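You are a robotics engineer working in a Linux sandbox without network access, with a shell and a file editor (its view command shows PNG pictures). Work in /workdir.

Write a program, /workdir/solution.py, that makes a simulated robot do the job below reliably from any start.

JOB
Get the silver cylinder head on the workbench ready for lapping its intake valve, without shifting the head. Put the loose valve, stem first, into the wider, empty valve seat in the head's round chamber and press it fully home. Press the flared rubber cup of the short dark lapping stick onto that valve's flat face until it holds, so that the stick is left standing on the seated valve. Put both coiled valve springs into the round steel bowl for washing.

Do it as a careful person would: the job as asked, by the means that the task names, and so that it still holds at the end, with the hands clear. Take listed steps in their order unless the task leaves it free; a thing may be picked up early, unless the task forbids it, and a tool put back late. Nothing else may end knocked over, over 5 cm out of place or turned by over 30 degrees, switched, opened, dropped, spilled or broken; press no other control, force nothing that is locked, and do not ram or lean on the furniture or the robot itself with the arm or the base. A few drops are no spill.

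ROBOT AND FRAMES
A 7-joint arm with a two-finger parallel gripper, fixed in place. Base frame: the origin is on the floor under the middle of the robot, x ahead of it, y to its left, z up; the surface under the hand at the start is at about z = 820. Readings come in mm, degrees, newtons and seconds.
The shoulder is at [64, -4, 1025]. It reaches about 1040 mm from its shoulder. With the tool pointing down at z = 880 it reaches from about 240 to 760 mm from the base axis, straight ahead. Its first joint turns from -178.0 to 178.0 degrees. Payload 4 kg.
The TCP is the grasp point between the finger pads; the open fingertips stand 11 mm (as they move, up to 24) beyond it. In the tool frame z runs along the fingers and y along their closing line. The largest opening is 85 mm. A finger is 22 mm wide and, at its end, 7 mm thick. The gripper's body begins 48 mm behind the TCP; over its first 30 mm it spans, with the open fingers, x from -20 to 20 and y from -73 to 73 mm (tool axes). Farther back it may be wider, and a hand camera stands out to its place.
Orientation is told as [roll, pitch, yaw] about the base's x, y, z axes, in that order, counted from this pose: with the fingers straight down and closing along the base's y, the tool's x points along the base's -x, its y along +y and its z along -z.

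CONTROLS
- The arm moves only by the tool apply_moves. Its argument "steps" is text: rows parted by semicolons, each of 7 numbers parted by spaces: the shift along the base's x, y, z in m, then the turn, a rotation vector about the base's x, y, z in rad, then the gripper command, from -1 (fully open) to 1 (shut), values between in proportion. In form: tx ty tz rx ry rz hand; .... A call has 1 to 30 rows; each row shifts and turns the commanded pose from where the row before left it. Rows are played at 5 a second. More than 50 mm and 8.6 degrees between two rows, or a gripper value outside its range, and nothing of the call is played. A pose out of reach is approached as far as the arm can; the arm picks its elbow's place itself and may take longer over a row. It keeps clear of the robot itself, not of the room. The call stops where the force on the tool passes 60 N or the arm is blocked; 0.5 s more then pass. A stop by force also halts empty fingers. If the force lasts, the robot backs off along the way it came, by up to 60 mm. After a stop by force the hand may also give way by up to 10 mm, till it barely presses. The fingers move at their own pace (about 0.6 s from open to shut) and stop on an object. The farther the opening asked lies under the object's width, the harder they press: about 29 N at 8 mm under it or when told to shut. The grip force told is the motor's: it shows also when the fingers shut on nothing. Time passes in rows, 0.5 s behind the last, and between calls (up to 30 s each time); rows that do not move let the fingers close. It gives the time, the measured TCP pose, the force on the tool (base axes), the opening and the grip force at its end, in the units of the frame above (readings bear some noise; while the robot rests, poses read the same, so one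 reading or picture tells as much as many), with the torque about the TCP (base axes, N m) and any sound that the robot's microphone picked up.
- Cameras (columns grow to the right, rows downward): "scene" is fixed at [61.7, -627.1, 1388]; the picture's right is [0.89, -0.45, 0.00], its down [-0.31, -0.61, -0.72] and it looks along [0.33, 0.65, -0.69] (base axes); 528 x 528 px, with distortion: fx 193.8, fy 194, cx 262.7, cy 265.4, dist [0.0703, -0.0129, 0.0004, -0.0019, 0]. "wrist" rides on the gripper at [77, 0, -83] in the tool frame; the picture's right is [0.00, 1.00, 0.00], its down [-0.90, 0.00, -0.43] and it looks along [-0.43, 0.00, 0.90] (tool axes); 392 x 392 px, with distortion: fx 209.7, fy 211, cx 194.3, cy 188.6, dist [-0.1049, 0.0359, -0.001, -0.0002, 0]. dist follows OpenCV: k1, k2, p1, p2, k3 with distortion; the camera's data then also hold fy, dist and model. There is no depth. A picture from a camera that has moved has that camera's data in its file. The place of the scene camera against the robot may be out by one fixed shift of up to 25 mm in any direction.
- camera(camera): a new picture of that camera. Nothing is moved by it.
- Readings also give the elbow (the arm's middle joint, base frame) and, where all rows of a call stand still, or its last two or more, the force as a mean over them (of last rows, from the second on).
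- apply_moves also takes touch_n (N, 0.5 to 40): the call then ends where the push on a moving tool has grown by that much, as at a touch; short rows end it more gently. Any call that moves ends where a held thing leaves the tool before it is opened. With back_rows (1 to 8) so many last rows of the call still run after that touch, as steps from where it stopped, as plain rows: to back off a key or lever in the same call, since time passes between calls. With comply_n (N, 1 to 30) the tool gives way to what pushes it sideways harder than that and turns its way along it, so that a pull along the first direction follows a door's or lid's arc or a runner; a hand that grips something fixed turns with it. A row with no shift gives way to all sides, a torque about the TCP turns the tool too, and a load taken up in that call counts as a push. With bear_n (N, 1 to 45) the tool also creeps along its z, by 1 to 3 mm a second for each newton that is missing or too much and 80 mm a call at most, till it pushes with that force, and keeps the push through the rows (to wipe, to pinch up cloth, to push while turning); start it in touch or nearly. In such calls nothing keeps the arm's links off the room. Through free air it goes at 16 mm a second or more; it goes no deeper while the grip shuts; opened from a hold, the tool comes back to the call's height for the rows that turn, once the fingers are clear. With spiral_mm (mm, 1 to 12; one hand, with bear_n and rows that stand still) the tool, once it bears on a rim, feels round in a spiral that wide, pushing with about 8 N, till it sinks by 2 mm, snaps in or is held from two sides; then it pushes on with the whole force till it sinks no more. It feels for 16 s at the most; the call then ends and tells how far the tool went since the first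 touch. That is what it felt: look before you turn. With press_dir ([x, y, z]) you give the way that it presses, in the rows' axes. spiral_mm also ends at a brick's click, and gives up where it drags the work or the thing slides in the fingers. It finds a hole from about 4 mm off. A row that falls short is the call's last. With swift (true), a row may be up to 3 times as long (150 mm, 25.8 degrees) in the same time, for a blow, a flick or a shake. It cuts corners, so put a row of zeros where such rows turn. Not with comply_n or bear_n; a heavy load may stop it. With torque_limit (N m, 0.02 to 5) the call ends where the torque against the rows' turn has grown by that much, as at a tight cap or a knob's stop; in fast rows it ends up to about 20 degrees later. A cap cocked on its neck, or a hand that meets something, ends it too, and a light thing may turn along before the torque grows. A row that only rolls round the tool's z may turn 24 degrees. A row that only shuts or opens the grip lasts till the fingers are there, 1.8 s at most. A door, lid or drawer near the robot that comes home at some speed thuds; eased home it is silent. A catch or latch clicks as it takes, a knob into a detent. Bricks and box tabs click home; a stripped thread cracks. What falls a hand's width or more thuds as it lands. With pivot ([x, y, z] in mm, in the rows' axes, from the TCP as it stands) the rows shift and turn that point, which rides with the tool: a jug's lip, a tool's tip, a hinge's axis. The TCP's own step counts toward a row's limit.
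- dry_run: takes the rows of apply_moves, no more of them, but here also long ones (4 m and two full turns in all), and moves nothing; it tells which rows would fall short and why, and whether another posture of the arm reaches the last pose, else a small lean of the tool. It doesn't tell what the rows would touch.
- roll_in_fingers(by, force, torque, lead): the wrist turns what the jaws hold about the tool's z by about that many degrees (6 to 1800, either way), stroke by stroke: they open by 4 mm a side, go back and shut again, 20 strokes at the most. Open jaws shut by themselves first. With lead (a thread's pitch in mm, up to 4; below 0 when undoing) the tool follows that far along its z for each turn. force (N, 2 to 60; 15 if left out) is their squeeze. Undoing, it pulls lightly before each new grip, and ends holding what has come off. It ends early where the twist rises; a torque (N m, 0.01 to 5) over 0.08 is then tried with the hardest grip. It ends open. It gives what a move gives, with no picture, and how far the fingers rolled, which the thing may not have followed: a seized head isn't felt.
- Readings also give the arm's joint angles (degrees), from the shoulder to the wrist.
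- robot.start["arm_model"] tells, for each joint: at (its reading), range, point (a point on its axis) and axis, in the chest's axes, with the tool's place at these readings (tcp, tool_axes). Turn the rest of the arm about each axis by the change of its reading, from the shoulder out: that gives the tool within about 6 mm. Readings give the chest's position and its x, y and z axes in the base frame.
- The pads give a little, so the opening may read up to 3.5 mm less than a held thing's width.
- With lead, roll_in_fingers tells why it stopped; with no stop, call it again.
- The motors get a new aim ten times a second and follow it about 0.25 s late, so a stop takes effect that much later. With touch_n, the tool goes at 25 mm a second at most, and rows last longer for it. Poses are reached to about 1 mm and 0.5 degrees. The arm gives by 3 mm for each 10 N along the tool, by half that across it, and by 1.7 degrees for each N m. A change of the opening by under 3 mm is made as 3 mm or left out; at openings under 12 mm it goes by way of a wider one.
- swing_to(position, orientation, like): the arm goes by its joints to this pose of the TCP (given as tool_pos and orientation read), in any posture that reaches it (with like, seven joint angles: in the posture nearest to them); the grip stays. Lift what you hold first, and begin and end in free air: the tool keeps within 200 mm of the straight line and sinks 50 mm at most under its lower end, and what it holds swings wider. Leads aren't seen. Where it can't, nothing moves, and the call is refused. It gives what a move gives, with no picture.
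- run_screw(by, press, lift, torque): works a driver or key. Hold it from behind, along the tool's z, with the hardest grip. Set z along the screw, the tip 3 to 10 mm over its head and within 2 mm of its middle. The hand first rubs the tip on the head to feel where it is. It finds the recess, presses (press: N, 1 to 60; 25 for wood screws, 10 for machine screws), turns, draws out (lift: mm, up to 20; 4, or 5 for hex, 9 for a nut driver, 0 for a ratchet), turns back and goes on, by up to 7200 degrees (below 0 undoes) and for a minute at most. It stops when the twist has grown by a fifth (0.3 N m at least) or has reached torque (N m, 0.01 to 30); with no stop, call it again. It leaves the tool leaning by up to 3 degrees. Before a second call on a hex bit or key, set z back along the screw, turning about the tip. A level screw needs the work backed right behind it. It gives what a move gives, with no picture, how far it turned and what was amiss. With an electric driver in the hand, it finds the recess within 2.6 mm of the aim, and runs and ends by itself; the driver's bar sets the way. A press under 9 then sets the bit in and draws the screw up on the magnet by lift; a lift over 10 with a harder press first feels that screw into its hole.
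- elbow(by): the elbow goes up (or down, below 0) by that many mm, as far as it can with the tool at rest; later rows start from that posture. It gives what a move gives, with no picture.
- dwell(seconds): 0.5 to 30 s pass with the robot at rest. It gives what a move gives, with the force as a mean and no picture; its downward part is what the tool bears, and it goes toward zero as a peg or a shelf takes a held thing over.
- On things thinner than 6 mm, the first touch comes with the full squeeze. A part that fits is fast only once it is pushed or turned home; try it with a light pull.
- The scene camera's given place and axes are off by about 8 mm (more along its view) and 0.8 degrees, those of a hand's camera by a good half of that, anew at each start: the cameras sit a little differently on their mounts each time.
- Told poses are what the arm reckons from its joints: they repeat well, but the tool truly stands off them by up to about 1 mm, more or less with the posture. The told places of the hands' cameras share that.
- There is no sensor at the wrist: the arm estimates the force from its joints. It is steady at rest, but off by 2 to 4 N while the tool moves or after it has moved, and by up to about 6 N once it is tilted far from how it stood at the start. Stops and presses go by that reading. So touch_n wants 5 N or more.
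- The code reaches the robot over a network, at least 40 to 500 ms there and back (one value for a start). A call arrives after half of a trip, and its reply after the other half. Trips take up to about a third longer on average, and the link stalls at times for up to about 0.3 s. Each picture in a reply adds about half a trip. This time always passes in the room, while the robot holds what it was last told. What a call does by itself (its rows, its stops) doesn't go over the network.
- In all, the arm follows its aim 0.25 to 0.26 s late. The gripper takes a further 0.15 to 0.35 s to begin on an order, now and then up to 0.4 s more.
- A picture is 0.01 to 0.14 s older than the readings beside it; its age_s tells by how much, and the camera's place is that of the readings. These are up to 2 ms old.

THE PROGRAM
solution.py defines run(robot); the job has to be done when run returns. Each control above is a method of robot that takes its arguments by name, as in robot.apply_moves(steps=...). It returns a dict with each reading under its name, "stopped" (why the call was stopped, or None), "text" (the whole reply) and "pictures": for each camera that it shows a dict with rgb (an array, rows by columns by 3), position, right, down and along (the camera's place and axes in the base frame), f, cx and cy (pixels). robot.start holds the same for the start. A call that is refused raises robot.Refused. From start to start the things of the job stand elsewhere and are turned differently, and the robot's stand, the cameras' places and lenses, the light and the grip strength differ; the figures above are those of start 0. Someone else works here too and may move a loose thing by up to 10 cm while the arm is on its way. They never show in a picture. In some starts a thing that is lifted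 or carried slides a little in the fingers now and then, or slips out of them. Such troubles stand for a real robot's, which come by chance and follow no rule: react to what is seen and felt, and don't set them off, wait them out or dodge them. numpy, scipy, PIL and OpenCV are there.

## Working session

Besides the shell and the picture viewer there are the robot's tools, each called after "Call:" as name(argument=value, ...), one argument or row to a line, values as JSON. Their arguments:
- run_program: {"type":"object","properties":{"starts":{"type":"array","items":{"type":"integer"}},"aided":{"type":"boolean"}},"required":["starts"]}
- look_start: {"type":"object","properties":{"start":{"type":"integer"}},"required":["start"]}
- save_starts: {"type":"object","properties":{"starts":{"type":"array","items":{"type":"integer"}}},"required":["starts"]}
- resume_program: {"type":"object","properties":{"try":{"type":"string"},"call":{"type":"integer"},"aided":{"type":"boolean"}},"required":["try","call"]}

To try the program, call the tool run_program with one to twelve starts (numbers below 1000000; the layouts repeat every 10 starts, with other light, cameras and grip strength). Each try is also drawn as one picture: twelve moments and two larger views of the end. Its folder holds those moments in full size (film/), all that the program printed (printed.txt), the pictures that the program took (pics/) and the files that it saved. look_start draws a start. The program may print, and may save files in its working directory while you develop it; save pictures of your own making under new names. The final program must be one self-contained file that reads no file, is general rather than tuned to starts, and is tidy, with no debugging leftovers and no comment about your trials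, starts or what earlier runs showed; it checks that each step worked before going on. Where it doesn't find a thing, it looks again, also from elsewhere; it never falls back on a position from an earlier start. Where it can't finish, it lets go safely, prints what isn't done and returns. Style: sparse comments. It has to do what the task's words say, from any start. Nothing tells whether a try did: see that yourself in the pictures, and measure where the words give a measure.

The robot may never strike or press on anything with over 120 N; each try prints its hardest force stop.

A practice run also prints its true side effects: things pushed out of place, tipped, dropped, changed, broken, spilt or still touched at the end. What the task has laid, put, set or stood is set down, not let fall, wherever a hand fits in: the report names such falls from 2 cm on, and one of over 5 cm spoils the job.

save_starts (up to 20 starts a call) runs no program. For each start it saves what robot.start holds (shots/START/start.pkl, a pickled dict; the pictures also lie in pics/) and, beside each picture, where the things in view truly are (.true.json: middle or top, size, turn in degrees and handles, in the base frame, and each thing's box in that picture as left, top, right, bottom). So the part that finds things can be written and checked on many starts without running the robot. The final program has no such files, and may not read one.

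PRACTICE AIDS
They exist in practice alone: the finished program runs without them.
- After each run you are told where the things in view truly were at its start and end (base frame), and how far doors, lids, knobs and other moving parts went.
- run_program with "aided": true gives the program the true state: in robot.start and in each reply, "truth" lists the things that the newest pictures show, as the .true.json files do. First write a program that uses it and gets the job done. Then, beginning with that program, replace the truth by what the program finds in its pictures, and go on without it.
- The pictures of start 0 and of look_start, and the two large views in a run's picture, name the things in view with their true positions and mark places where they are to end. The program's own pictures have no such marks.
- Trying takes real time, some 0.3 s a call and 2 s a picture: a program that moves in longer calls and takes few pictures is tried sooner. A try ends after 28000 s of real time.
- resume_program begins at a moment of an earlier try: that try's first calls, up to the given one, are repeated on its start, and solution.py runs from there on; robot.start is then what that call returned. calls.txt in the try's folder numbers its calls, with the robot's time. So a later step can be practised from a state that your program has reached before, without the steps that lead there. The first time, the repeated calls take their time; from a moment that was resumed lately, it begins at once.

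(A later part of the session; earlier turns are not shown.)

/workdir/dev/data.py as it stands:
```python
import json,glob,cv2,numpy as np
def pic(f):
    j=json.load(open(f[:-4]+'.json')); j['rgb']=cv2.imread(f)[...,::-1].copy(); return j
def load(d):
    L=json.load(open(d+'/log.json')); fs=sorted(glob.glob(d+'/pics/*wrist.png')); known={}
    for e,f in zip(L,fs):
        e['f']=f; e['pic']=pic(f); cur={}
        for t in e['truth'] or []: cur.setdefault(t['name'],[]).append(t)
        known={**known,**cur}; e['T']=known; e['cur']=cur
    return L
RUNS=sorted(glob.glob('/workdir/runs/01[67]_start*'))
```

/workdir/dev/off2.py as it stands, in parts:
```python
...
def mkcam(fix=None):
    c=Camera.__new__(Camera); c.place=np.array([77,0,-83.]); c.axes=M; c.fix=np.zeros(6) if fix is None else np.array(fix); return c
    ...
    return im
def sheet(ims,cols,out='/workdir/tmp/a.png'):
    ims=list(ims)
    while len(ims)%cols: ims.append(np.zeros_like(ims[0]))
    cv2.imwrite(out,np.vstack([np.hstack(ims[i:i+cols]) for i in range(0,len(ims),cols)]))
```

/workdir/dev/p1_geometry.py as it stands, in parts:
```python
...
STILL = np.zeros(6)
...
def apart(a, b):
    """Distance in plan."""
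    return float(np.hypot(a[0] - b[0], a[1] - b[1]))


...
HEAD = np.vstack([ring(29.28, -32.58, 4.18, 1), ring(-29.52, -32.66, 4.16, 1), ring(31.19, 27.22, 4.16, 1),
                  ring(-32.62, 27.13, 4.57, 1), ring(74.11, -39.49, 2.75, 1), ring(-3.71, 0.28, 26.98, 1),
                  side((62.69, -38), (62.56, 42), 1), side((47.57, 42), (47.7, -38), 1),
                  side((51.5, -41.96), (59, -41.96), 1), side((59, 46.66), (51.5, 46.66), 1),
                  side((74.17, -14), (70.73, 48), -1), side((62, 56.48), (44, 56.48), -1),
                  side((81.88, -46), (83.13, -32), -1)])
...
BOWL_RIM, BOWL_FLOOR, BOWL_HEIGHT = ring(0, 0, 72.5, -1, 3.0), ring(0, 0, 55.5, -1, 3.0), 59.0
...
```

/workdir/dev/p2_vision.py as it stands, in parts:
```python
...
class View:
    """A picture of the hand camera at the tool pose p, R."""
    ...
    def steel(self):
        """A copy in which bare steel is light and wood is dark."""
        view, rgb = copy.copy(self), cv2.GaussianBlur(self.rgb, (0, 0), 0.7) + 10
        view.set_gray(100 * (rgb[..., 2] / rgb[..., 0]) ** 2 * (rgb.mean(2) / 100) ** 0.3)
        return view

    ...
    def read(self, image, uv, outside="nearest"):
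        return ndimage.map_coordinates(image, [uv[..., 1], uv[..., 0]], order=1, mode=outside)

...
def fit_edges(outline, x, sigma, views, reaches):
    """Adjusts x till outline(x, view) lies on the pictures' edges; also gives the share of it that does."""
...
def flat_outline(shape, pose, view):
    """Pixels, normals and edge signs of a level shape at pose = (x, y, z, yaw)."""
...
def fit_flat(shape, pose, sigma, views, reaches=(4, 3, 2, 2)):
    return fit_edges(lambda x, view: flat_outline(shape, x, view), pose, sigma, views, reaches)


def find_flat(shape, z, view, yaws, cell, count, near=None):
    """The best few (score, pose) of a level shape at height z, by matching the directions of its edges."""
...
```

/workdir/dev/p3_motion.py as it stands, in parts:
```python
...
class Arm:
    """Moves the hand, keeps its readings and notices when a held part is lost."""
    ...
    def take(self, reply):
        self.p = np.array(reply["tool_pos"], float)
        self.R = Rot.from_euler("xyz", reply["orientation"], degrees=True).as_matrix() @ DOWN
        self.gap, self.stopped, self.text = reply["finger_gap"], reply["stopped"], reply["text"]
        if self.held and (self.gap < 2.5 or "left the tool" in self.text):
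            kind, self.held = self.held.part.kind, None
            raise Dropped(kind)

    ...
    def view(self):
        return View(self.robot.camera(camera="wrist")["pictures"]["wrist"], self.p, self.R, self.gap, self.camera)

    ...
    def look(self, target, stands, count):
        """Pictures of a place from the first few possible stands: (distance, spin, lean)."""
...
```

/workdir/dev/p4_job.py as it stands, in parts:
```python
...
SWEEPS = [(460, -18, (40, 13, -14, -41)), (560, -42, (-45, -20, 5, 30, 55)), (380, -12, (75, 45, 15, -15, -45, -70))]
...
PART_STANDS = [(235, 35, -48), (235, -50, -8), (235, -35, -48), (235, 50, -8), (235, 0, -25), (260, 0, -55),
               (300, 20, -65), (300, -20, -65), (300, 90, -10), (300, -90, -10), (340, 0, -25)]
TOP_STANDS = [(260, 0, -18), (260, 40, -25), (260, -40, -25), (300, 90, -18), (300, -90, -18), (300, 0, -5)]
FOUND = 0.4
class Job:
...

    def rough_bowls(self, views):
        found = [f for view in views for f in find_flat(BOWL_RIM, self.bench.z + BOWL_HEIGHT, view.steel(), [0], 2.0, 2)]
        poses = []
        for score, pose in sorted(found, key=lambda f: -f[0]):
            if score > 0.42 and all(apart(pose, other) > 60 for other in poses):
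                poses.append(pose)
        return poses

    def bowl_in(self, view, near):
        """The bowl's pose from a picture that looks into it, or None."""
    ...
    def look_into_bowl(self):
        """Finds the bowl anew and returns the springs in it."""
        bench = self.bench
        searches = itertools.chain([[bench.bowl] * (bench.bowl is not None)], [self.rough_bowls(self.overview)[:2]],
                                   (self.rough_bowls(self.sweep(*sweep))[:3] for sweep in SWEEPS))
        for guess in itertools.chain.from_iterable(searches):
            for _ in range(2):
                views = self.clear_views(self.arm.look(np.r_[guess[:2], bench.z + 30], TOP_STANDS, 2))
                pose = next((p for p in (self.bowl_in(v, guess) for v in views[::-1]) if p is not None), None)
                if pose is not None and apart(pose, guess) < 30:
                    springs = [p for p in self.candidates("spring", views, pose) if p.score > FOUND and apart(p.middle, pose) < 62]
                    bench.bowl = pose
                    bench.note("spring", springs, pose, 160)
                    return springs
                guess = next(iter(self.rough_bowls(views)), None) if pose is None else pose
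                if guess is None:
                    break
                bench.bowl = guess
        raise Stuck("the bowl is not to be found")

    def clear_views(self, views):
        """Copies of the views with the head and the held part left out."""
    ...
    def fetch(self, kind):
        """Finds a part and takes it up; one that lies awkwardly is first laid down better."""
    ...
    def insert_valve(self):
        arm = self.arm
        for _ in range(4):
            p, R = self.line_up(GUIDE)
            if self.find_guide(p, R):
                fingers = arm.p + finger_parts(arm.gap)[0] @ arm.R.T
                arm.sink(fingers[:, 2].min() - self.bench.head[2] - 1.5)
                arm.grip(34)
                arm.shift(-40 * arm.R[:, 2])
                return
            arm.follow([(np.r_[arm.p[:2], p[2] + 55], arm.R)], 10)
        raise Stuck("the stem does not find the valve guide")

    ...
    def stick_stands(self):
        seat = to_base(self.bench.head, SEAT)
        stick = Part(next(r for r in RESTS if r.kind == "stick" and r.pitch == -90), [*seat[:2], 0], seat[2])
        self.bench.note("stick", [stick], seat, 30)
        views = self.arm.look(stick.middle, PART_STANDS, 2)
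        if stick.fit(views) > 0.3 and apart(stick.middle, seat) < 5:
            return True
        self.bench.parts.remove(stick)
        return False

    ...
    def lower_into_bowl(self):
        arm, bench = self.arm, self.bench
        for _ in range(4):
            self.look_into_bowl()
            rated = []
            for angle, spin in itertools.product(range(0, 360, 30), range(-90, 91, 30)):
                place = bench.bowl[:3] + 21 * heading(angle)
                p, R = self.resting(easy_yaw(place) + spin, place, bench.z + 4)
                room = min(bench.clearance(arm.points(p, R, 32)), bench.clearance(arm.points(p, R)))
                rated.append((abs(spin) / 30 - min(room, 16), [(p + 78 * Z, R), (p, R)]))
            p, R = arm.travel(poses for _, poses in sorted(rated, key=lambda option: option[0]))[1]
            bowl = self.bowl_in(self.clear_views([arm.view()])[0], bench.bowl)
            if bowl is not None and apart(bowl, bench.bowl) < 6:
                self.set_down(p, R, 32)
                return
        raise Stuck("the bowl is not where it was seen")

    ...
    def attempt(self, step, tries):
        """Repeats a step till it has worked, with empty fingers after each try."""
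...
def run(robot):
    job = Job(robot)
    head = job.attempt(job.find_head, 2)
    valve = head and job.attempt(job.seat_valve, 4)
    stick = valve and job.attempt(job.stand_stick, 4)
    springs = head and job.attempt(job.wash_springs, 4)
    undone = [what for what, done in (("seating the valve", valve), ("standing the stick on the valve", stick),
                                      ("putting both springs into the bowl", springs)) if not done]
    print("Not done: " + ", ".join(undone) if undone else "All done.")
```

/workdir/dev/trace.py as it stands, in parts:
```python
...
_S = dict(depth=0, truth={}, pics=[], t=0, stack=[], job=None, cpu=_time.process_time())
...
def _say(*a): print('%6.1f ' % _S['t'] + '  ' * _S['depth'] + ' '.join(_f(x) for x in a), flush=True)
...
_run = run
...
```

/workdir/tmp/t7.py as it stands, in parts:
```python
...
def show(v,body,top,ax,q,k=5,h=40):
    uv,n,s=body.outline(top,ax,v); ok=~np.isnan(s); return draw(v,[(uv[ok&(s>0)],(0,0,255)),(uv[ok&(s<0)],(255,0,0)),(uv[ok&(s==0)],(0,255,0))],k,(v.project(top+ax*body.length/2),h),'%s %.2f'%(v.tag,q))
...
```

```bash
        return 'R(%.0f,%.1f)' % (wrap(yaw_of(v)), -np.degrees(np.arctan2(v[2, 0], -v[2, 2])))
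    if isinstance(v, (list, tuple)): return '[' + ', '.join(_f(a) for a in v[:5]) + ']'
    if isinstance(v, (float, np.floating)): return '%.2f' % v
    return str(v)
def _say(*a): print('%6.1f ' % _S['t'] + '  ' * _S['depth'] + ' '.join(_f(x) for x in a), flush=True)
def _wrapm(cls, name, pre=True, post=None):
    f = getattr(cls, name)
    @functools.wraps(f)
    def g(self, *a, **k):
        if pre: _say(name, *a)
        _S['depth'] += 1; _S['stack'].append(name)
        try: r = f(self, *a, **k)
        finally: _S['depth'] -= 1; _S['stack'].pop()
        if r is not None or post: _say(' =', name, *([] if pre else a), '->', r, *(post(self, *a) if post else ()))
        return r
    setattr(cls, name, g)
_take = Arm.take
def _take2(self, r):
    _S['t'] = r['t']; _S['reply'] = r
    if _S['job'] and ('heard' in r['text'] or 'reach' in r['text'] or (r['stopped'] and 'as much as was asked' not in r['stopped'])):
        _say('!!', r['tool_pos'], r['ft_force'], r['finger_gap'], [l[:110] for l in r['text'].split('\n') if not l.startswith(('t:', 'tool_pos', 'orient', 'ft_', 'finger', 'gripper_f', 'joint', 'elbow', 'chest', 'truth'))])
    _take(self, r)
Arm.take = _take2
def _view(self):
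    r = self.robot.camera(camera='wrist'); pic = r['pictures']['wrist']; cur = {}
    for t in r.get('truth') or []: cur.setdefault(t['name'], []).append(t)
    _S['truth'].update(cur)
    v = View(pic, self.p, self.R, self.gap, self.camera); v.n = len(_S['pics']) + 1
    _S['pics'].append(dict(n=v.n, tag='/'.join(_S['stack']), p=self.p.tolist(), R=self.R.tolist(), gap=self.gap, t=_S['t'], truth=r.get('truth'), fix=self.camera.fix.tolist(),
        held=None if not self.held else [self.held.part.kind] + self.held.x.tolist(), head=None if self.bench.head is None else self.bench.head.tolist(),
        place=self.camera.place.tolist(), axes=self.camera.axes.tolist(), res=(np.array(pic['position']) - self.p - self.R @ self.camera.place).tolist()))
    _json.dump(_S['pics'], open('log.json', 'w'))
    return v
Arm.view = _view
def _held_err(self, *a):
    job = _S['job']; ts = _S['truth'].get(_NAMES[self.part.kind]); top, axis = self.pose(); v = a[0][-1]
    mid = v.p + v.R @ (top + axis * self.body.length / 2)
    return [self.x] + ([] if not ts else ['err', mid - ts[0]['centre'], 'tilt', ts[0]['tilt'], np.degrees(np.arccos(-(v.R @ axis)[2]))])
for _n in ('find_head', 'seat_valve', 'stand_stick', 'wash_springs', 'fetch', 'inspect', 'grasp', 'put_aside', 'line_up', 'find_guide', 'press_valve', 'lower_into_bowl', 'unwind', 'look_into_bowl'):
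    _wrapm(Job, _n)
for _n in ('candidates', 'rough_bowls', 'bowl_in', 'seat_is_filled', 'stick_stands', 'refit_head', 'sweep'):
    _wrapm(Job, _n, False)
_wrapm(Job, 'calibrate', False, lambda s, *a: [s.bench.head, s.arm.camera.fix])
_wrapm(Job, 'find_tray', False, lambda s, *a: [s.bench.tray])
_wrapm(Job, 'set_down', True)
_wrapm(Held, 'measure', False, _held_err)
_wrapm(Part, 'fit', False) if False else None
_wrapm(Arm, 'sink', False, lambda s, *a: [s.p, _S['reply']['ft_force']])
_wrapm(Arm, 'feel', False, lambda s, *a: [s.p, _S['reply']['ft_force']])
_wrapm(Arm, 'press', False, lambda s, *a: [s.p, _S['reply']['ft_force']])
_wrapm(Arm, 'grip', False, lambda s, *a: [s.gap, s.p, s.R])
_fit = Part.fit
def _fit2(self, views, *a):
    r = _fit(self, views, *a)
    if _S['stack'][-1] in ('grasp', 'stick_stands'): _say('fit', views, self)
    return r
Part.fit = _fit2
_init = Job.__init__
def _init2(self, robot):
    _init(self, robot); _S['job'] = self
Job.__init__ = _init2
_run = run
def run(robot):
    _run(robot); _say('cpu', _time.process_time() - _S['cpu'], 'pics', len(_S['pics']))
EOF
cat > dev/build.sh <<'EOF'
#!/bin/sh
cd /workdir; cat dev/p1_geometry.py dev/p2_vision.py dev/p3_motion.py dev/p4_job.py "$@" > solution.py; python3 -c "import ast;ast.parse(open('solution.py').read())"; python3 -m pyflakes solution.py 2>/dev/null | head; wc -l solution.py
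EOF
chmod +x dev/build.sh; dev/build.sh dev/trace.py
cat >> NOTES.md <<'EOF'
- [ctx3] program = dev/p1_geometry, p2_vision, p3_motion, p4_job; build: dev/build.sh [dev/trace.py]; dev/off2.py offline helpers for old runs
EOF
```

```text
1234 solution.py
```

Call:
run_program(
  starts=[8],
  aided=true,
)

```text
start 8: the program ran to its end; ended at 1387 s after 737 calls; force stops 0; side effects: none; picture: runs/019_start8/film.png
truly, at the start (base frame, mm): intake valve middle [571.0, -353.0, 827.0], turned 105.0 degrees; valve spring middle [390.0, -570.0, 840.0], turned 90.0 degrees; steel wash bowl middle [335.0, -229.0, 850.0], turned -90.0 degrees; valve spring middle [378.0, -535.0, 840.0], turned 130.0 degrees; exhaust valve middle [523.0, -167.0, 867.0], turned -180.0 degrees; cylinder head middle [534.0, -185.0, 865.0], turned -180.0 degrees; wire brush middle [492.0, 59.0, 828.0], turned 70.0 degrees; tube cap middle [628.0, -59.0, 830.0], turned 115.0 degrees; valve paste tube middle [620.0, -30.0, 829.0], turned 115.0 degrees; oil can middle [280.0, 100.0, 913.0], turned -110.0 degrees; lapping stick middle [700.0, -330.0, 853.0], turned 90.0 degrees
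truly, at the end (base frame, mm): intake valve guide top [523.0, -193.0, 834.0], turned -180.0 degrees; valve spring middle [595.0, -396.0, 838.0], turned 122.0 degrees; valve spring middle [378.0, -535.0, 840.0], turned 130.0 degrees; lapping stick middle [523.0, -193.0, 936.0], turned 61.0 degrees; spring retainer middle [420.0, -480.0, 826.0], turned 90.0 degrees; cylinder head middle [534.0, -185.0, 865.0], turned -180.0 degrees; spring retainer middle [390.0, -450.0, 826.0], turned 90.0 degrees; steel valve tray middle [400.0, -510.0, 842.0], turned 96.0 degrees; cotton rag middle [572.0, -726.0, 821.0], its own corners [[680.0, -832.0, 822.0], [679.0, -617.0, 822.0], [461.0, -618.0, 821.0], [465.0, -838.0, 822.0]], 98% lying open; valve paste tube middle [620.0, -30.0, 829.0], turned 115.0 degrees
truly, parts that move: left workbench drawer slides from 0 (shut) to 320 (open) mm: 0 at the start, 0 to 0 on the way, 0 at the end
bowl_in V195 [ 336.34 -228.67  878.86   -0.  ] -> [ 336.18 -228.48  878.86   -0.  ]
1335.4        = candidates spring [V194, V195] [ 336.18 -228.48  878.86   -0.  ] -> [<spring/L0 [ 354.1 -167.6  830.2  166.3] 0.40 err[ 130.1   60.4 -138.8]>, <spring/L0 [ 329.4 -292.8  830.2  168.7] 0.37 err[ 105.4  -64.8 -138.8]>, <spring/L0 [ 168.6 -290.2  830.2   94.1] 0.35 err[ -55.4  -62.2 -138.8]>, <spring/L0 [ 413.1 -396.6  830.2   -2.6] 0.33 err[ 35.1 138.4  -9.8]>, <spring/S [ 173.1 -234.4  837.9    0. ] 0.31 err[ -50.9   -6.4 -131.1]>]
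1335.4      = look_into_bowl -> []
1343.5     look_into_bowl
1343.5        = rough_bowls [V1, V2, V3, V4, V5] -> [[ 334.19 -229.76  878.86    0.  ]]
1350.1        = bowl_in V198 [ 336.18 -228.48  878.86   -0.  ] -> [ 336.3  -228.29  878.86   -0.  ]
1350.1        = candidates spring [V197, V198] [ 336.3  -228.29  878.86   -0.  ] -> [<spring/L0 [ 354.6 -167.6  830.2  165.9] 0.39 err[ 131.6   61.4 -138.8]>, <spring/L0 [ 165.4 -287.7  830.2   86.8] 0.37 err[ -57.6  -58.7 -138.8]>, <spring/L0 [ 328.4 -292.3  830.2  169.5] 0.36 err[ 105.4  -63.3 -138.8]>, <spring/S [ 259.2 -197.1  837.9    0. ] 0.35 err[  36.2   31.9 -131.1]>, <spring/L0 [ 411.9 -396.5  830.2   -3.9] 0.33 err[ 33.9 138.5  -9.8]>]
1350.1      = look_into_bowl -> []
1358.2     look_into_bowl
1358.2        = rough_bowls [V1, V2, V3, V4, V5] -> [[ 334.19 -229.76  878.86    0.  ]]
1365.4        = bowl_in V201 [ 336.3  -228.29  878.86   -0.  ] -> [ 336.02 -228.6   878.86   -0.  ]
1365.4        = candidates spring [V200, V201] [ 336.02 -228.6   878.86   -0.  ] -> [<spring/L0 [ 353.8 -167.7  830.2  165.9] 0.40 err[ 130.8   60.3 -138.8]>, <spring/L0 [ 168.1 -287.8  830.2   94.8] 0.37 err[ -54.9  -59.8 -138.8]>, <spring/L0 [ 329.1 -292.6  830.2  169.7] 0.36 err[ 106.1  -64.6 -138.8]>, <spring/S [ 259.7 -196.4  837.9    0. ] 0.34 err[  36.7   31.6 -131.1]>, <spring/S [ 255.7 -211.9  837.9    0. ] 0.32 err[  32.7   16.1 -131.1]>]
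1365.4      = look_into_bowl -> []
wash_springs: the bowl is not where it was seen
1374.2 put_aside
1378.5   set_down [ 594.2 -394.1  857.7] R(144,-12.0) 35.50
1380.5      = feel [ 594.2 -394.1  865.7] R(144,-12.0) 7 5 -> False [ 594.7 -395.3  866.1] [0.20, 0.40, 0.50]
1383.5      = feel [ 594.2 -394.1  854.7] R(144,-12.0) 5 1.20 -> True [ 593.  -394.2  857.8] [0.30, -1.10, 1.80]
1385.4      = grip 35.50 -> None 35.20 [ 593.  -394.2  857.8] R(144,-12.1)
Not done: standing the stick on the valve, putting both springs into the bowl
1387.2 cpu 390.32 pics 202
```

```bash
cd /workdir && grep -n "" runs/019_start8/printed.txt | cut -c1-250 | sed -n 1,95p
```

```text
1:   0.0 find_head
2:   0.0   unwind
3:  21.3    = sweep 460 -18 [40, 13, -14, -41] -> [V1, V2, V3, V4]
4:  47.4    = calibrate [V5, V6, V7, V8, V9] -> True [ 523.85 -180.07  909.86   -0.13] [ 0.85 -1.65 -0.6  -0.28  0.14 -0.37]
5:  47.4    = find_tray [V1, V2, V3, V4, V5] -> None [ 400.12 -508.97  863.86   95.89]
6:  47.4    = rough_bowls [V1, V2, V3, V4, V5] -> [[ 334.19 -229.76  878.86    0.  ]]
7:  47.4  = find_head -> True
8:  47.4 seat_valve
9:  53.5      = refit_head [V10] -> [ 523.6  -180.14  910.06   -0.09]
10:  53.5    = seat_is_filled -> False
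11:  53.5   fetch valve
12:  53.5      = candidates valve [V1, V2, V3, V4, V5] -> [<valve/L-8 [ 570.7 -352.6  827.3  -21.4] 0.71 err[-0.3  0.4  0.3]>, <valve/L-8 [ 246.  -243.4  827.3  104.3] 0.30 err[-325.   109.6    0.3]>, <valve/L-8 [ 339.  -443.1  829.3  -86.7] 0.27 err
13:  53.5     inspect valve [ 570.74 -352.6   827.29]
14:  68.1        = candidates valve [V11, V12] [ 570.74 -352.6   839.86] -> [<valve/L-8 [ 571.3 -352.3  827.3  -20.5] 0.53 err[0.3 0.7 0.3]>, <valve/L-8 [ 429.6 -417.7  829.3 -174.8] 0.18 err[-141.4  -64.7    2.3]>, <valve/L-8 [ 484.9 -366.9  827.3  
15:  68.1      = inspect -> [<valve/L-8 [ 571.3 -352.3  827.3  -20.5] 0.53 err[0.3 0.7 0.3]>]
16:  68.1     grasp <valve/L-8 [ 571.3 -352.3  827.3  -20.5] 0.53 err[0.3 0.7 0.3]>
17:  73.7       fit [V13] <valve/L-8 [ 571.5 -352.1  827.3  -20.4] 0.51 err[0.5 0.9 0.3]>
18:  75.3        = grip 45.00 -> None 45.20 [ 535.7 -340.   897.5] R(159,-16.9)
19:  78.9        = feel [ 536.09 -338.96  851.11] R(160,-17.0) 8 5 -> False [ 535.9 -338.3  850.8] [0.40, 1.00, 1.30]
20:  84.3        = grip 0 -> None 24.40 [ 536.  -338.6  847.5] R(160,-16.9)
21:  86.3      = grasp -> True
22:  86.3   line_up [ -0.58 -13.13 -32.  ]
23:  97.7      = measure [V14, V15, V16] -> True [-0.65 -0.21 16.75 64.91  1.38] err [ 1.08 -0.26  0.11] tilt 2 1.54
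24:  97.7      = refit_head [V14, V15, V16] -> [ 523.8  -180.64  910.17   -0.07]
25:  97.7    = line_up -> [[ 510.98 -203.22  952.68], R(39,64.9)]
26:  97.7   find_guide [ 510.98 -203.22  952.68] R(39,64.9)
27: 120.8      = sink 32 -> True [ 510.6 -202.6  956.8] [0.60, -1.50, 1.80]
28: 129.3      = sink 10 -> True [ 510.9 -202.6  945.6] [0.40, -2.20, 1.10]
29: 129.3    = find_guide -> True
30: 136.3    = sink 13.53 -> True [ 510.7 -202.5  932.4] [0.90, -1.80, 2.40]
31: 138.0    = grip 34 -> None 34.40 [ 510.7 -202.5  932.5] R(39,64.8)
32: 148.2      = refit_head [V17] -> [ 523.75 -179.99  909.97   -0.06]
33: 148.2    = seat_is_filled -> True
34: 148.2   press_valve
35: 155.0      = feel [ 523.16 -191.11  931.27] R(180,-0.0) 7 4 -> False [ 523.6 -191.3  931.6] [0.70, 1.60, 1.50]
36: 157.3      = feel [ 523.16 -191.11  921.27] R(180,-0.0) 7 1.20 -> False [ 523.5 -190.8  925.1] [-1.90, 1.30, 6.50]
37: 159.1      = press 22 -> None [ 523.4 -190.8  925. ] [-6.10, 3.20, 21.60]
38: 160.9    = press_valve -> True
39: 160.9  = seat_valve -> True
40: 160.9 stand_stick
41: 160.9   fetch stick
42: 160.9      = candidates stick [V1, V2, V3, V4, V5] -> [<stick/S [ 699.6 -329.7  852.9    0. ] 0.81 err[-0.4  0.3 -0.1]>, <stick/L2 [483.3   3.7 827.4 -97.7] 0.43 err[-216.7  333.7  -25.6]>, <stick/L2 [494.3 282.7 827.4  92.2] 0.40 err[-205.7  612
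43: 160.9     inspect stick [ 699.56 -329.67  852.86]
44: 183.6        = candidates stick [V18, V19] [ 699.56 -329.67  839.86] -> [<stick/S [ 700.4 -329.8  852.9    0. ] 0.69 err[ 0.4  0.2 -0.1]>, <stick/L2 [ 791.9 -395.5  827.4  101.7] 0.19 err[ 91.9 -65.5 -25.6]>, <stick/L2 [ 642.  -160.4  827.4 -101.
45: 183.6      = inspect -> [<stick/S [ 700.4 -329.8  852.9    0. ] 0.69 err[ 0.4  0.2 -0.1]>]
46: 183.6     grasp <stick/S [ 700.4 -329.8  852.9    0. ] 0.69 err[ 0.4  0.2 -0.1]>
47: 191.6       fit [V20] <stick/S [ 700.1 -329.6  852.9    0. ] 0.33 err[ 0.1  0.4 -0.1]>
48: 193.2        = grip 32.00 -> None 32.00 [ 698.1 -329.2  937.9] R(153,-12.0)
49: 196.8        = feel [ 697.9  -328.44  890.6 ] R(153,-12.0) 8 5 -> False [ 697.8 -328.4  889.8] [-2.20, 1.70, 0.40]
50: 199.8        = grip 0 -> None 12.40 [ 697.9 -328.5  888.1] R(153,-12.1)
51: 201.8      = grasp -> True
52: 201.8   line_up [ -0.58 -13.13  -8.5 ]
53: 208.8      = measure [V21, V22, V23] -> True [  2.6   -0.25   2.97 -12.76   0.19] err [ 0.2   0.2  -0.53] tilt 0 0.19
54: 208.8      = refit_head [V21, V22, V23] -> [ 524.01 -180.03  910.07   -0.08]
55: 208.8    = line_up -> [[ 520.33 -192.26  969.89], R(159,-12.8)]
56: 217.8     !! [520.00, -192.50, 969.90] [-0.20, 1.00, 1.40] 12.40 [heard: snap, stopped in row 10: the force on the tool changed by as much as was asked; the commanded pose now lies on the r]
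57: 217.8    = feel [ 520.33 -192.26  963.89] R(159,-12.8) 8 2 -> True [ 520.  -192.5  969.9] [-0.20, 1.00, 1.40]
58: 219.5    = press 12 -> None [ 520.1 -192.7  969.7] [-1.00, 1.50, 10.80]
59: 222.2    = grip 40 -> None 39.60 [ 520.  -192.7  969.9] R(159,-13.2)
60: 233.8     fit [V24, V25] <stick/S [ 523.4 -193.4  934.5    0. ] 0.29 err[ 0.4 -0.4 -0.5]>
61: 233.8    = stick_stands -> False
62: 233.8  = stand_stick -> False
63: 233.8 stand_stick
64: 233.8   fetch stick
65: 233.8     inspect stick [ 520.33 -192.26  969.89]
66: 245.5        = candidates stick [V26, V27] [ 520.33 -192.26  839.86] -> [<stick/L2 [ 369.  -275.9  831.4   33.6] 0.21 err[-154.   -82.9 -103.6]>, <stick/S [441.2 -24.2 852.9   0. ] 0.19 err[-81.8 168.8 -82.1]>, <stick/L2 [ 370.8 -183.4  831.4  -3
67: 245.5      = inspect -> []
68: 245.5      = candidates stick [V1, V2, V3, V4, V5] -> [<stick/S [ 699.6 -329.7  852.9    0. ] 0.81 err[ 176.6 -136.7  -82.1]>, <stick/L2 [483.3   3.7 827.4 -97.7] 0.43 err[ -39.7  196.7 -107.6]>, <stick/L2 [494.3 282.7 827.4  92.2] 0.40 err[ -28.
69: 245.5     inspect stick [ 699.56 -329.67  852.86]
70: 264.0        = candidates stick [V28, V29] [ 699.56 -329.67  839.86] -> [<stick/L2 [ 642.  -444.9  827.4  101.6] 0.22 err[ 119.  -251.9 -107.6]>, <stick/L2 [ 791.8 -396.2  827.4  101.6] 0.17 err[ 268.8 -203.2 -107.6]>, <stick/L2 [ 642.  -395.6  8
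71: 264.0      = inspect -> []
72: 264.0     inspect stick [483.29   3.7  827.36]
73: 279.7        = candidates stick [V30, V31] [483.29   3.7  839.86] -> [<stick/L2 [508.9 145.4 827.4  80.2] 0.34 err[ -14.1  338.4 -107.6]>, <stick/L2 [476.5 -20.5 827.4 -94.7] 0.26 err[ -46.5  172.5 -107.6]>, <stick/L2 [631.3 -17.2 827.4  92.3] 0.
74: 279.7      = inspect -> []
75: 297.4      = sweep 460 -18 [40, 13, -14, -41] -> [V32, V33, V34, V35]
76: 297.4      = candidates stick [V32, V33, V34, V35] -> [<stick/L2 [481.9  -3.4 827.4 -95.3] 0.43 err[ -41.1  189.6 -107.6]>, <stick/L2 [ 458.6 -506.2  829.4   87.8] 0.39 err[ -64.4 -313.2 -105.6]>, <stick/L2 [602.9 293.1 827.4 -81.9] 0.37 err[  79
77: 297.4     inspect stick [481.93  -3.44 827.36]
78: 319.3        = candidates stick [V36, V37] [481.93  -3.44 839.86] -> [<stick/L2 [509.3 145.3 827.4  80.9] 0.44 err[ -13.7  338.3 -107.6]>, <stick/L2 [476.  -24.4 827.4 -91. ] 0.25 err[ -47.   168.6 -107.6]>, <stick/S [468.1  45.5 852.9   0. ] 0.1
79: 319.3      = inspect -> [<stick/L2 [509.3 145.3 827.4  80.9] 0.44 err[ -13.7  338.3 -107.6]>]
80: 319.3     inspect stick [509.31 145.27 827.36]
81: 332.1        = candidates stick [V38, V39] [509.31 145.27 839.86] -> [<stick/L2 [508.6 143.8 827.4  80.1] 0.30 err[ -14.4  336.8 -107.6]>, <stick/L2 [484.5   7.8 827.4 -99.5] 0.27 err[ -38.5  200.8 -107.6]>, <stick/L2 [459.6 302.3 827.4 -72.8] 0.
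82: 332.1      = inspect -> []
83: 332.1     inspect stick [ 458.56 -506.19  829.36]
84: 346.1        = find_tray [V40, V41] [ 458.56 -506.19  839.86] -> None [ 401.74 -510.72  863.86   95.97]
85: 346.1        = candidates stick [V40, V41] [ 458.56 -506.19  839.86] -> [<stick/L2 [ 342.  -569.2  829.4  102.6] 0.29 err[-181.  -376.2 -105.6]>, <stick/L2 [ 306.8 -428.7  827.4 -111.9] 0.24 err[-216.2 -235.7 -107.6]>, <stick/L2 [ 480.1 -436.2  8
86: 346.1      = inspect -> []
87: 367.6      = sweep 560 -42 [-45, -20, 5, 30, 55] -> [V42, V43, V44, V45, V46]
88: 367.6      = candidates stick [V42, V43, V44, V45, V46] -> [<stick/L2 [468.4 272.6 827.4 104.7] 0.39 err[ -54.6  465.6 -107.6]>, <stick/L2 [494.  279.8 827.4  90.5] 0.37 err[ -29.   472.8 -107.6]>, <stick/S [ 389.7 -569.   854.9    0. ] 0.33 err[
89: 367.6     inspect stick [468.39 272.58 827.36]
90: 386.8        = candidates stick [V47, V48] [468.39 272.58 839.86] -> [<stick/S [505.2 146.7 852.9   0. ] 0.28 err[-17.8 339.7 -82.1]>, <stick/L2 [580.2 323.8 827.4 116. ] 0.27 err[  57.2  516.8 -107.6]>, <stick/L2 [499.  125.3 827.4  65.2] 0.23 e
91: 386.8      = inspect -> []
92: 386.8     inspect stick [494.04 279.82 827.36]
93: 399.8        = candidates stick [V49, V50] [494.04 279.82 839.86] -> [<stick/L2 [508.5 142.1 827.4  79.7] 0.25 err[ -14.5  335.1 -107.6]>, <stick/L2 [599.8 296.2 827.4 -75.3] 0.21 err[  76.8  489.2 -107.6]>, <stick/L2 [461.4 294.5 827.4 -70.7] 0.
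94: 399.8      = inspect -> []
95: 423.8      = sweep 380 -12 [75, 45, 15, -15, -45] -> [V51, V52, V53, V54, V55]
```

```bash
cd /workdir && cat > dev/off3.py <<'EOF'
exec(open('/workdir/dev/off2.py').read())
exec(open('/workdir/dev/p3_motion.py').read()+open('/workdir/dev/p4_job.py').read())
import glob
def views_of(run):
    """Views of a traced run, by their numbers."""
    run=run if '/' in run else '/workdir/runs/'+run
    L=json.load(open(run+'/log.json')); fs=sorted(glob.glob(run+'/pics/*wrist.png'))
    fs=fs[len(fs)-len(L):] if len(fs)>len(L) else fs
    cam=mkcam(L[-1]['fix']); cam.place=np.array(L[-1]['place']); cam.axes=np.array(L[-1]['axes']); out={}; known={}
    for e,f in zip(L,fs):
        w=pic(f); v=View(w,np.array(e['p']),np.array(e['R']),e['gap'],cam); v.raw=w['rgb']; v.tag=e['tag']; v.e=e; v.n=e['n']; v.f_=f; cur={}
        for t in e['truth'] or []: cur.setdefault(t['name'],[]).append(t)
        known={**known,**cur}; e['T']=known; e['cur']=cur; out[e['n']]=v
    return out
EOF
cat > dev/show.py <<'EOF'
import json,sys,glob,cv2,numpy as np
# show.py cols size run:n,n,n-m run:tagword ...
cols,size=int(sys.argv[1]),int(sys.argv[2]); ims=[]
for a in sys.argv[3:]:
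    run,sel=a.split(':')
    for d in sorted(glob.glob('/workdir/runs/'+run)):
        L=json.load(open(d+'/log.json')); fs=sorted(glob.glob(d+'/pics/*wrist.png')); fs=fs[len(fs)-len(L):]; ns=[]
        for s in sel.split(','):
            if s[0].isdigit(): r=s.split('-'); ns+=range(int(r[0]),int(r[-1])+1)
            else: ns+=[e['n'] for e in L if e['tag'].endswith(s)]
        for n in ns:
            if n>len(L): continue
            i=cv2.resize(cv2.imread(fs[n-1]),(size,size),interpolation=cv2.INTER_CUBIC); cv2.putText(i,'%s V%d %s'%(d.split('start')[-1],n,L[n-1]['tag'].split('/')[-1]),(3,14),0,0.45,(0,255,255),1); ims.append(i)
while len(ims)%cols: ims.append(np.zeros_like(ims[0]))
cv2.imwrite('/workdir/tmp/a.png',np.vstack([np.hstack(ims[i:i+cols]) for i in range(0,len(ims),cols)]))
EOF
python3 dev/show.py 5 360 019_start8:11-16,18-22,24,25,30,36,37,194-196; python3 -c "
import json,numpy as np
L=json.load(open('/workdir/runs/019_start8/log.json')); r=np.array([e['res'] for e in L]); print(r.mean(0),r.std(0)); print(r[:26].round(1).tolist()); print(L[0]['place'])"; grep -n "bowl_in" runs/019_start8/printed.txt | head -5
```

```text
[-1.00735131  0.34417551 -0.36752702] [0.27438719 0.3798073  0.24037841]
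[[-1.5, -0.2, -0.0], [-1.4, 0.0, -0.3], [-1.2, 0.4, 0.1], [-1.0, 0.8, -0.5], [-1.3, 0.4, -0.5], [-1.1, 0.4, -0.8], [-0.4, 0.6, -0.4], [-1.0, -0.1, -0.4], [-1.2, 0.8, -0.2], [-1.0, 0.4, -0.6], [-1.3, 0.3, -0.9], [-0.7, 0.7, -0.5], [-1.5, 0.6, -0.3], [-0.5, -0.3, 0.3], [-0.8, 0.2, -0.0], [-0.7, -0.2, 0.1], [-1.1, 0.4, -0.1], [-1.6, 0.2, -0.7], [-0.6, 0.5, -0.2], [-0.9, 0.3, -0.3], [-1.0, 0.6, -0.1], [-1.2, 0.3, -0.5], [-1.0, 0.5, -0.0], [-1.0, 0.3, -0.8], [-0.6, 1.0, 0.2], [-1.3, 0.1, -0.8]]
[77.35577433155277, 0.13526294835711894, -82.63513708768616]
197: 939.5      = bowl_in V136 [ 334.19 -229.76  878.86    0.  ] -> [ 335.25 -228.64  878.86   -0.  ]
215: 991.2        = bowl_in V141 [ 335.25 -228.64  878.86   -0.  ] -> [ 335.95 -228.17  878.86   -0.  ]
220:1004.7        = bowl_in V144 [ 335.95 -228.17  878.86   -0.  ] -> [ 336.07 -228.37  878.86   -0.  ]
225:1017.6        = bowl_in V147 [ 336.07 -228.37  878.86   -0.  ] -> [ 336.1  -228.36  878.86   -0.  ]
230:1032.6        = bowl_in V150 [ 336.1  -228.36  878.86   -0.  ] -> [ 336.01 -228.51  878.86   -0.  ]
```

View /workdir/tmp/a.png

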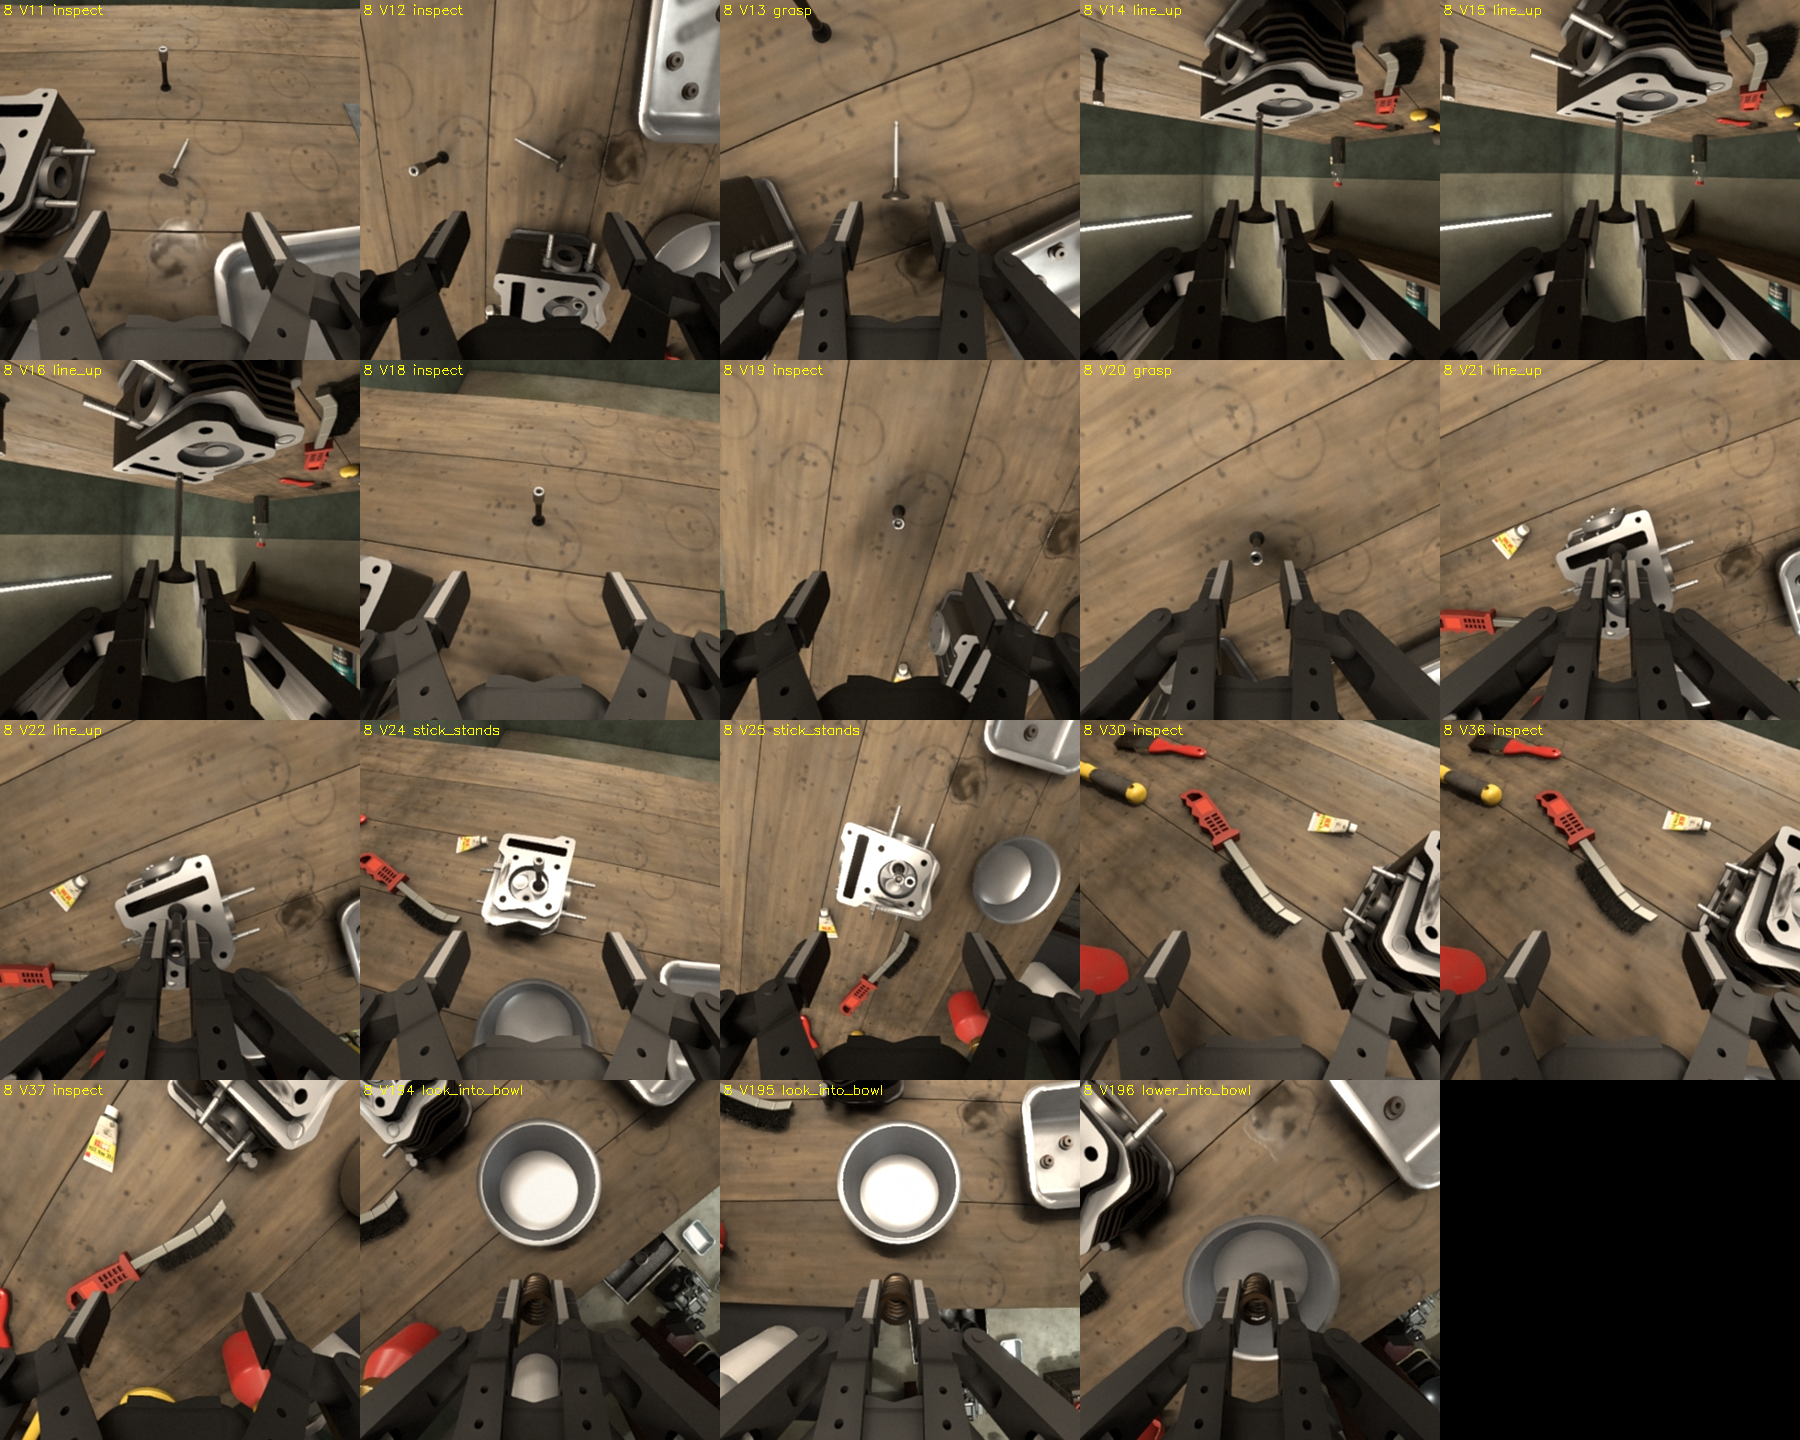

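```bash
cd /workdir && cat > tmp/u5.py <<'EOF'
exec(open('/workdir/dev/off3.py').read())
V=views_of('019_start8'); cam=V[1].camera
res=[]
for n,v in V.items():
    w=pic(v.f_); A=Rot.from_matrix(np.array([w['right'],w['down'],w['along']]).T).as_matrix()
    v.R2=A@cam.axes.T; v.p2=np.array(w['position'])-v.R2@cam.place; v.R1,v.p1=v.R,v.p
    res.append(np.r_[Rot.from_matrix(v.R2@v.R.T).as_rotvec(degrees=True),v.p2-v.p])
res=np.array(res); print(res.mean(0),res.std(0)); print(res[:8]); print({k:w[k] for k in w if k!='rgb'})
for mode in (1,2):
    for v in V.values(): v.p,v.R=(v.p1,v.R1) if mode==1 else (v.p2,v.R2)
    def outline(x, view):
        cam.fix = x[4:10]
        uv, normal, sign = flat_outline(HEAD, x[:4], view)
        return uv + normal * (sign * x[10])[:, None], normal, sign
    vs=[V[n] for n in (2,3,5,6,7,8,9,10,17)]
    x,sh=fit_edges(outline,np.r_[523.85,-180.07,909.86,-0.13,np.zeros(7)],(20,20,15,10,5,5,10,.6,.6,.6,1),vs,(6,4,3,2,2,2))
    cam.fix=x[4:10]; print(mode,x,sh)
    print(np.array([fit_flat(HEAD,x[:4],(2,2,.01,1),[V[n]])[0]-x[:4] for n in (2,3,5,6,7,8,9,10,17,14,15,16,21,22,23,24,25)]).T)
EOF
python3 tmp/u5.py
```

```text
[-0.02  0.13  0.01 -1.24  0.3  -0.29] [0.06 0.04 0.04 0.29 0.45 0.28]
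[[-0.09  0.04  0.04 -1.58 -0.42  0.07]
 [-0.06  0.17 -0.01 -1.65 -0.09 -0.13]
 [-0.02  0.14  0.05 -1.48  0.33  0.23]
 [-0.    0.08  0.04 -1.2   0.81 -0.47]
 [ 0.01  0.09  0.04 -1.45  0.35 -0.49]
 [ 0.05  0.17  0.   -1.44  0.49 -0.78]
 [ 0.05  0.1   0.02 -0.6   0.71 -0.34]
 [-0.1   0.13 -0.02 -1.28 -0.31 -0.29]]
{'position': [396.5, -273.2, 1036.6], 'right': [-0.6269, -0.7791, -0.001], 'down': [-0.7579, 0.6094, 0.233], 'along': [-0.1809, 0.1468, -0.9724], 'f': 209.7, 'cx': 194.3, 'cy': 188.6, 'fy': 211.0, 'dist': [-0.1049, 0.0359, -0.001, -0.0002, 0], 'model': 'radial', 'age_s': 0.051}
1 [ 523.82 -180.08  909.9    -0.17    0.39   -1.44   -0.43   -0.2     0.27   -0.29    0.04] 0.922720522762123
[[-0.    0.19 -0.08  0.12  0.03 -0.03  0.09 -0.17 -0.03  0.18  0.78  0.38  0.29  0.27  0.17 -0.05  0.21]
 [ 0.03  0.25 -0.12 -0.03  0.06  0.04 -0.14 -0.09  0.07 -0.4   0.26 -0.11  0.02  0.12  0.08 -0.51 -0.51]
 [ 0.    0.   -0.    0.    0.    0.   -0.    0.   -0.   -0.    0.    0.    0.    0.   -0.   -0.   -0.  ]
 [ 0.19 -0.08 -0.03 -0.02 -0.04  0.04 -0.04  0.03  0.06  0.11  0.23  0.13  0.03  0.01  0.02 -0.06  0.  ]]
2 [ 522.86 -179.99  909.39   -0.03    0.94   -2.23   -0.49   -0.21    0.15   -0.43    0.05] 0.9258205355511788
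[[-0.    0.13 -0.06 -0.08  0.03 -0.01 -0.1  -0.01  0.09  0.4   0.27  0.08  0.33  0.36  0.08 -0.21  0.1 ]
 [-0.05  0.26 -0.09  0.06  0.01  0.06 -0.04 -0.11 -0.03 -0.38 -0.16 -0.44 -0.05 -0.14 -0.08 -0.14  0.11]
 [ 0.    0.   -0.   -0.    0.    0.   -0.   -0.    0.   -0.    0.    0.    0.    0.    0.   -0.    0.  ]
 [ 0.23 -0.04  0.01 -0.02 -0.03  0.01 -0.03  0.02  0.01  0.03  0.07  0.06 -0.02 -0.03  0.02  0.02  0.03]]
```

```bash
cd /workdir && python3 - <<'EOF'
s=open('dev/p4_job.py').read()
def rep(a,b):
    global s
    assert s.count(a)==1,(s.count(a),a)
    s=s.replace(a,b)
rep("""    def rough_bowls(self, views):
        found = [f for view in views for f in find_flat(BOWL_RIM, self.bench.z + BOWL_HEIGHT, view.steel(), [0], 2.0, 2)]
        poses = []
        for score, pose in sorted(found, key=lambda f: -f[0]):
            if score > 0.42 and all(apart(pose, other) > 60 for other in poses):
                poses.append(pose)
        return poses
""","""    def rough_bowls(self, views, least=0.42, near=None):
        z, poses = self.bench.z + BOWL_HEIGHT, []
        found = [f for view in views for f in find_flat(BOWL_RIM, z, view.steel(), [0], 2.0, 2, near)]
        for score, pose in sorted(found, key=lambda f: -f[0]):
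            if score > least and all(apart(pose, other) > 60 for other in poses):
                poses.append(pose)
        return poses

    def bowl_places(self):
        if self.bench.bowl is not None:
            yield self.bench.bowl
        for sweep in SWEEPS:
            yield from self.rough_bowls(self.sweep(*sweep))[:3]
""")
rep("""        searches = itertools.chain([[bench.bowl] * (bench.bowl is not None)], [self.rough_bowls(self.overview)[:2]],
                                   (self.rough_bowls(self.sweep(*sweep))[:3] for sweep in SWEEPS))
        for guess in itertools.chain.from_iterable(searches):
""","""        for guess in self.bowl_places():
""")
rep("""        for _ in range(4):
            self.look_into_bowl()
            rated = []
""","""        for again in range(4):
            before = bench.bowl
            self.look_into_bowl()
            rated = []
""")
rep("""            bowl = self.bowl_in(self.clear_views([arm.view()])[0], bench.bowl)
            if bowl is not None and apart(bowl, bench.bowl) < 6:
""","""            seen = self.rough_bowls(self.clear_views([arm.view()]), 0.15, bench.bowl)[:1] + [before] * (again > 0)
            if any(apart(pose, bench.bowl) < 8 for pose in seen):
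""")
rep("""        for _ in range(4):
            if len(self.look_into_bowl()) >= 2:
                return True
            self.fetch("spring")
            self.lower_into_bowl()
        return False
""","""        missing = 2 - len(self.look_into_bowl())
        for _ in range(missing):
            self.fetch("spring")
            self.lower_into_bowl()
        return missing <= 0 or len(self.look_into_bowl()) >= 2
""")
rep("views = self.arm.look(stick.middle, PART_STANDS, 2)","views = self.arm.look(stick.middle, SIDE_STANDS, 2)")
rep("""TOP_STANDS =""","""SIDE_STANDS = [(220, 35, -55), (220, -35, -55), (220, 0, -55), (260, 60, -50), (260, -60, -50)]
TOP_STANDS =""")
rep("job.attempt(job.wash_springs, 4)","job.attempt(job.wash_springs, 5)")
open('dev/p4_job.py','w').write(s)
s=open('dev/trace.py').read()
rep("""    _json.dump(_S['pics'], open('log.json', 'w'))
""","""    _json.dump(_S['pics'], open('log.json', 'w'))
    if v.n > _S.get('limit', 130): raise _Enough
""")
rep("""def run(robot):
    _run(robot); _say""","""class _Enough(Exception): pass
def run(robot):
    try: _run(robot)
    except _Enough: print('GAVE UP (picture limit)')
    _say""")
open('dev/trace.py','w').write(s)
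EOF
cat > dev/force.py <<'EOF'


# ======== development: drops made on purpose, to practise the recovery
_DROPS = dict(valve=1, stick=1, spring=1)
_S['limit'] = 150
_play = Arm.play
def _play2(self, rows, **options):
    if 'rng' not in _S: _S['rng'] = np.random.default_rng(int(self.robot.start['pictures']['wrist']['rgb'].astype(np.int64).sum()) + 1); _S['todo'] = dict(_DROPS)
    kind = self.held and self.held.part.kind
    if kind and _S['todo'].get(kind) and not options and np.linalg.norm(np.array(rows)[:, :3], axis=1).sum() > 0.1:
        _S['todo'][kind] -= 1
        n = int(_S['rng'].uniform(0.05, 1) * len(rows))
        hand = [1.0] * n + [0.0] * 3 + [1.0] * 5
        rows = (list(rows[:n]) + [STILL] * 8)
        for i in range(0, len(rows), 30):
            r = self.robot.apply_moves(steps=';'.join(' '.join('%.6f' % v for v in (*a, h)) for a, h in list(zip(rows, hand))[i:i + 30]))
        _say('FORCED DROP', kind, r['tool_pos'])
        self.take(self.robot.dwell(seconds=1))
        return
    _play(self, rows, **options)
Arm.play = _play2
EOF
dev/build.sh dev/trace.py
```

```text
1243 solution.py
```

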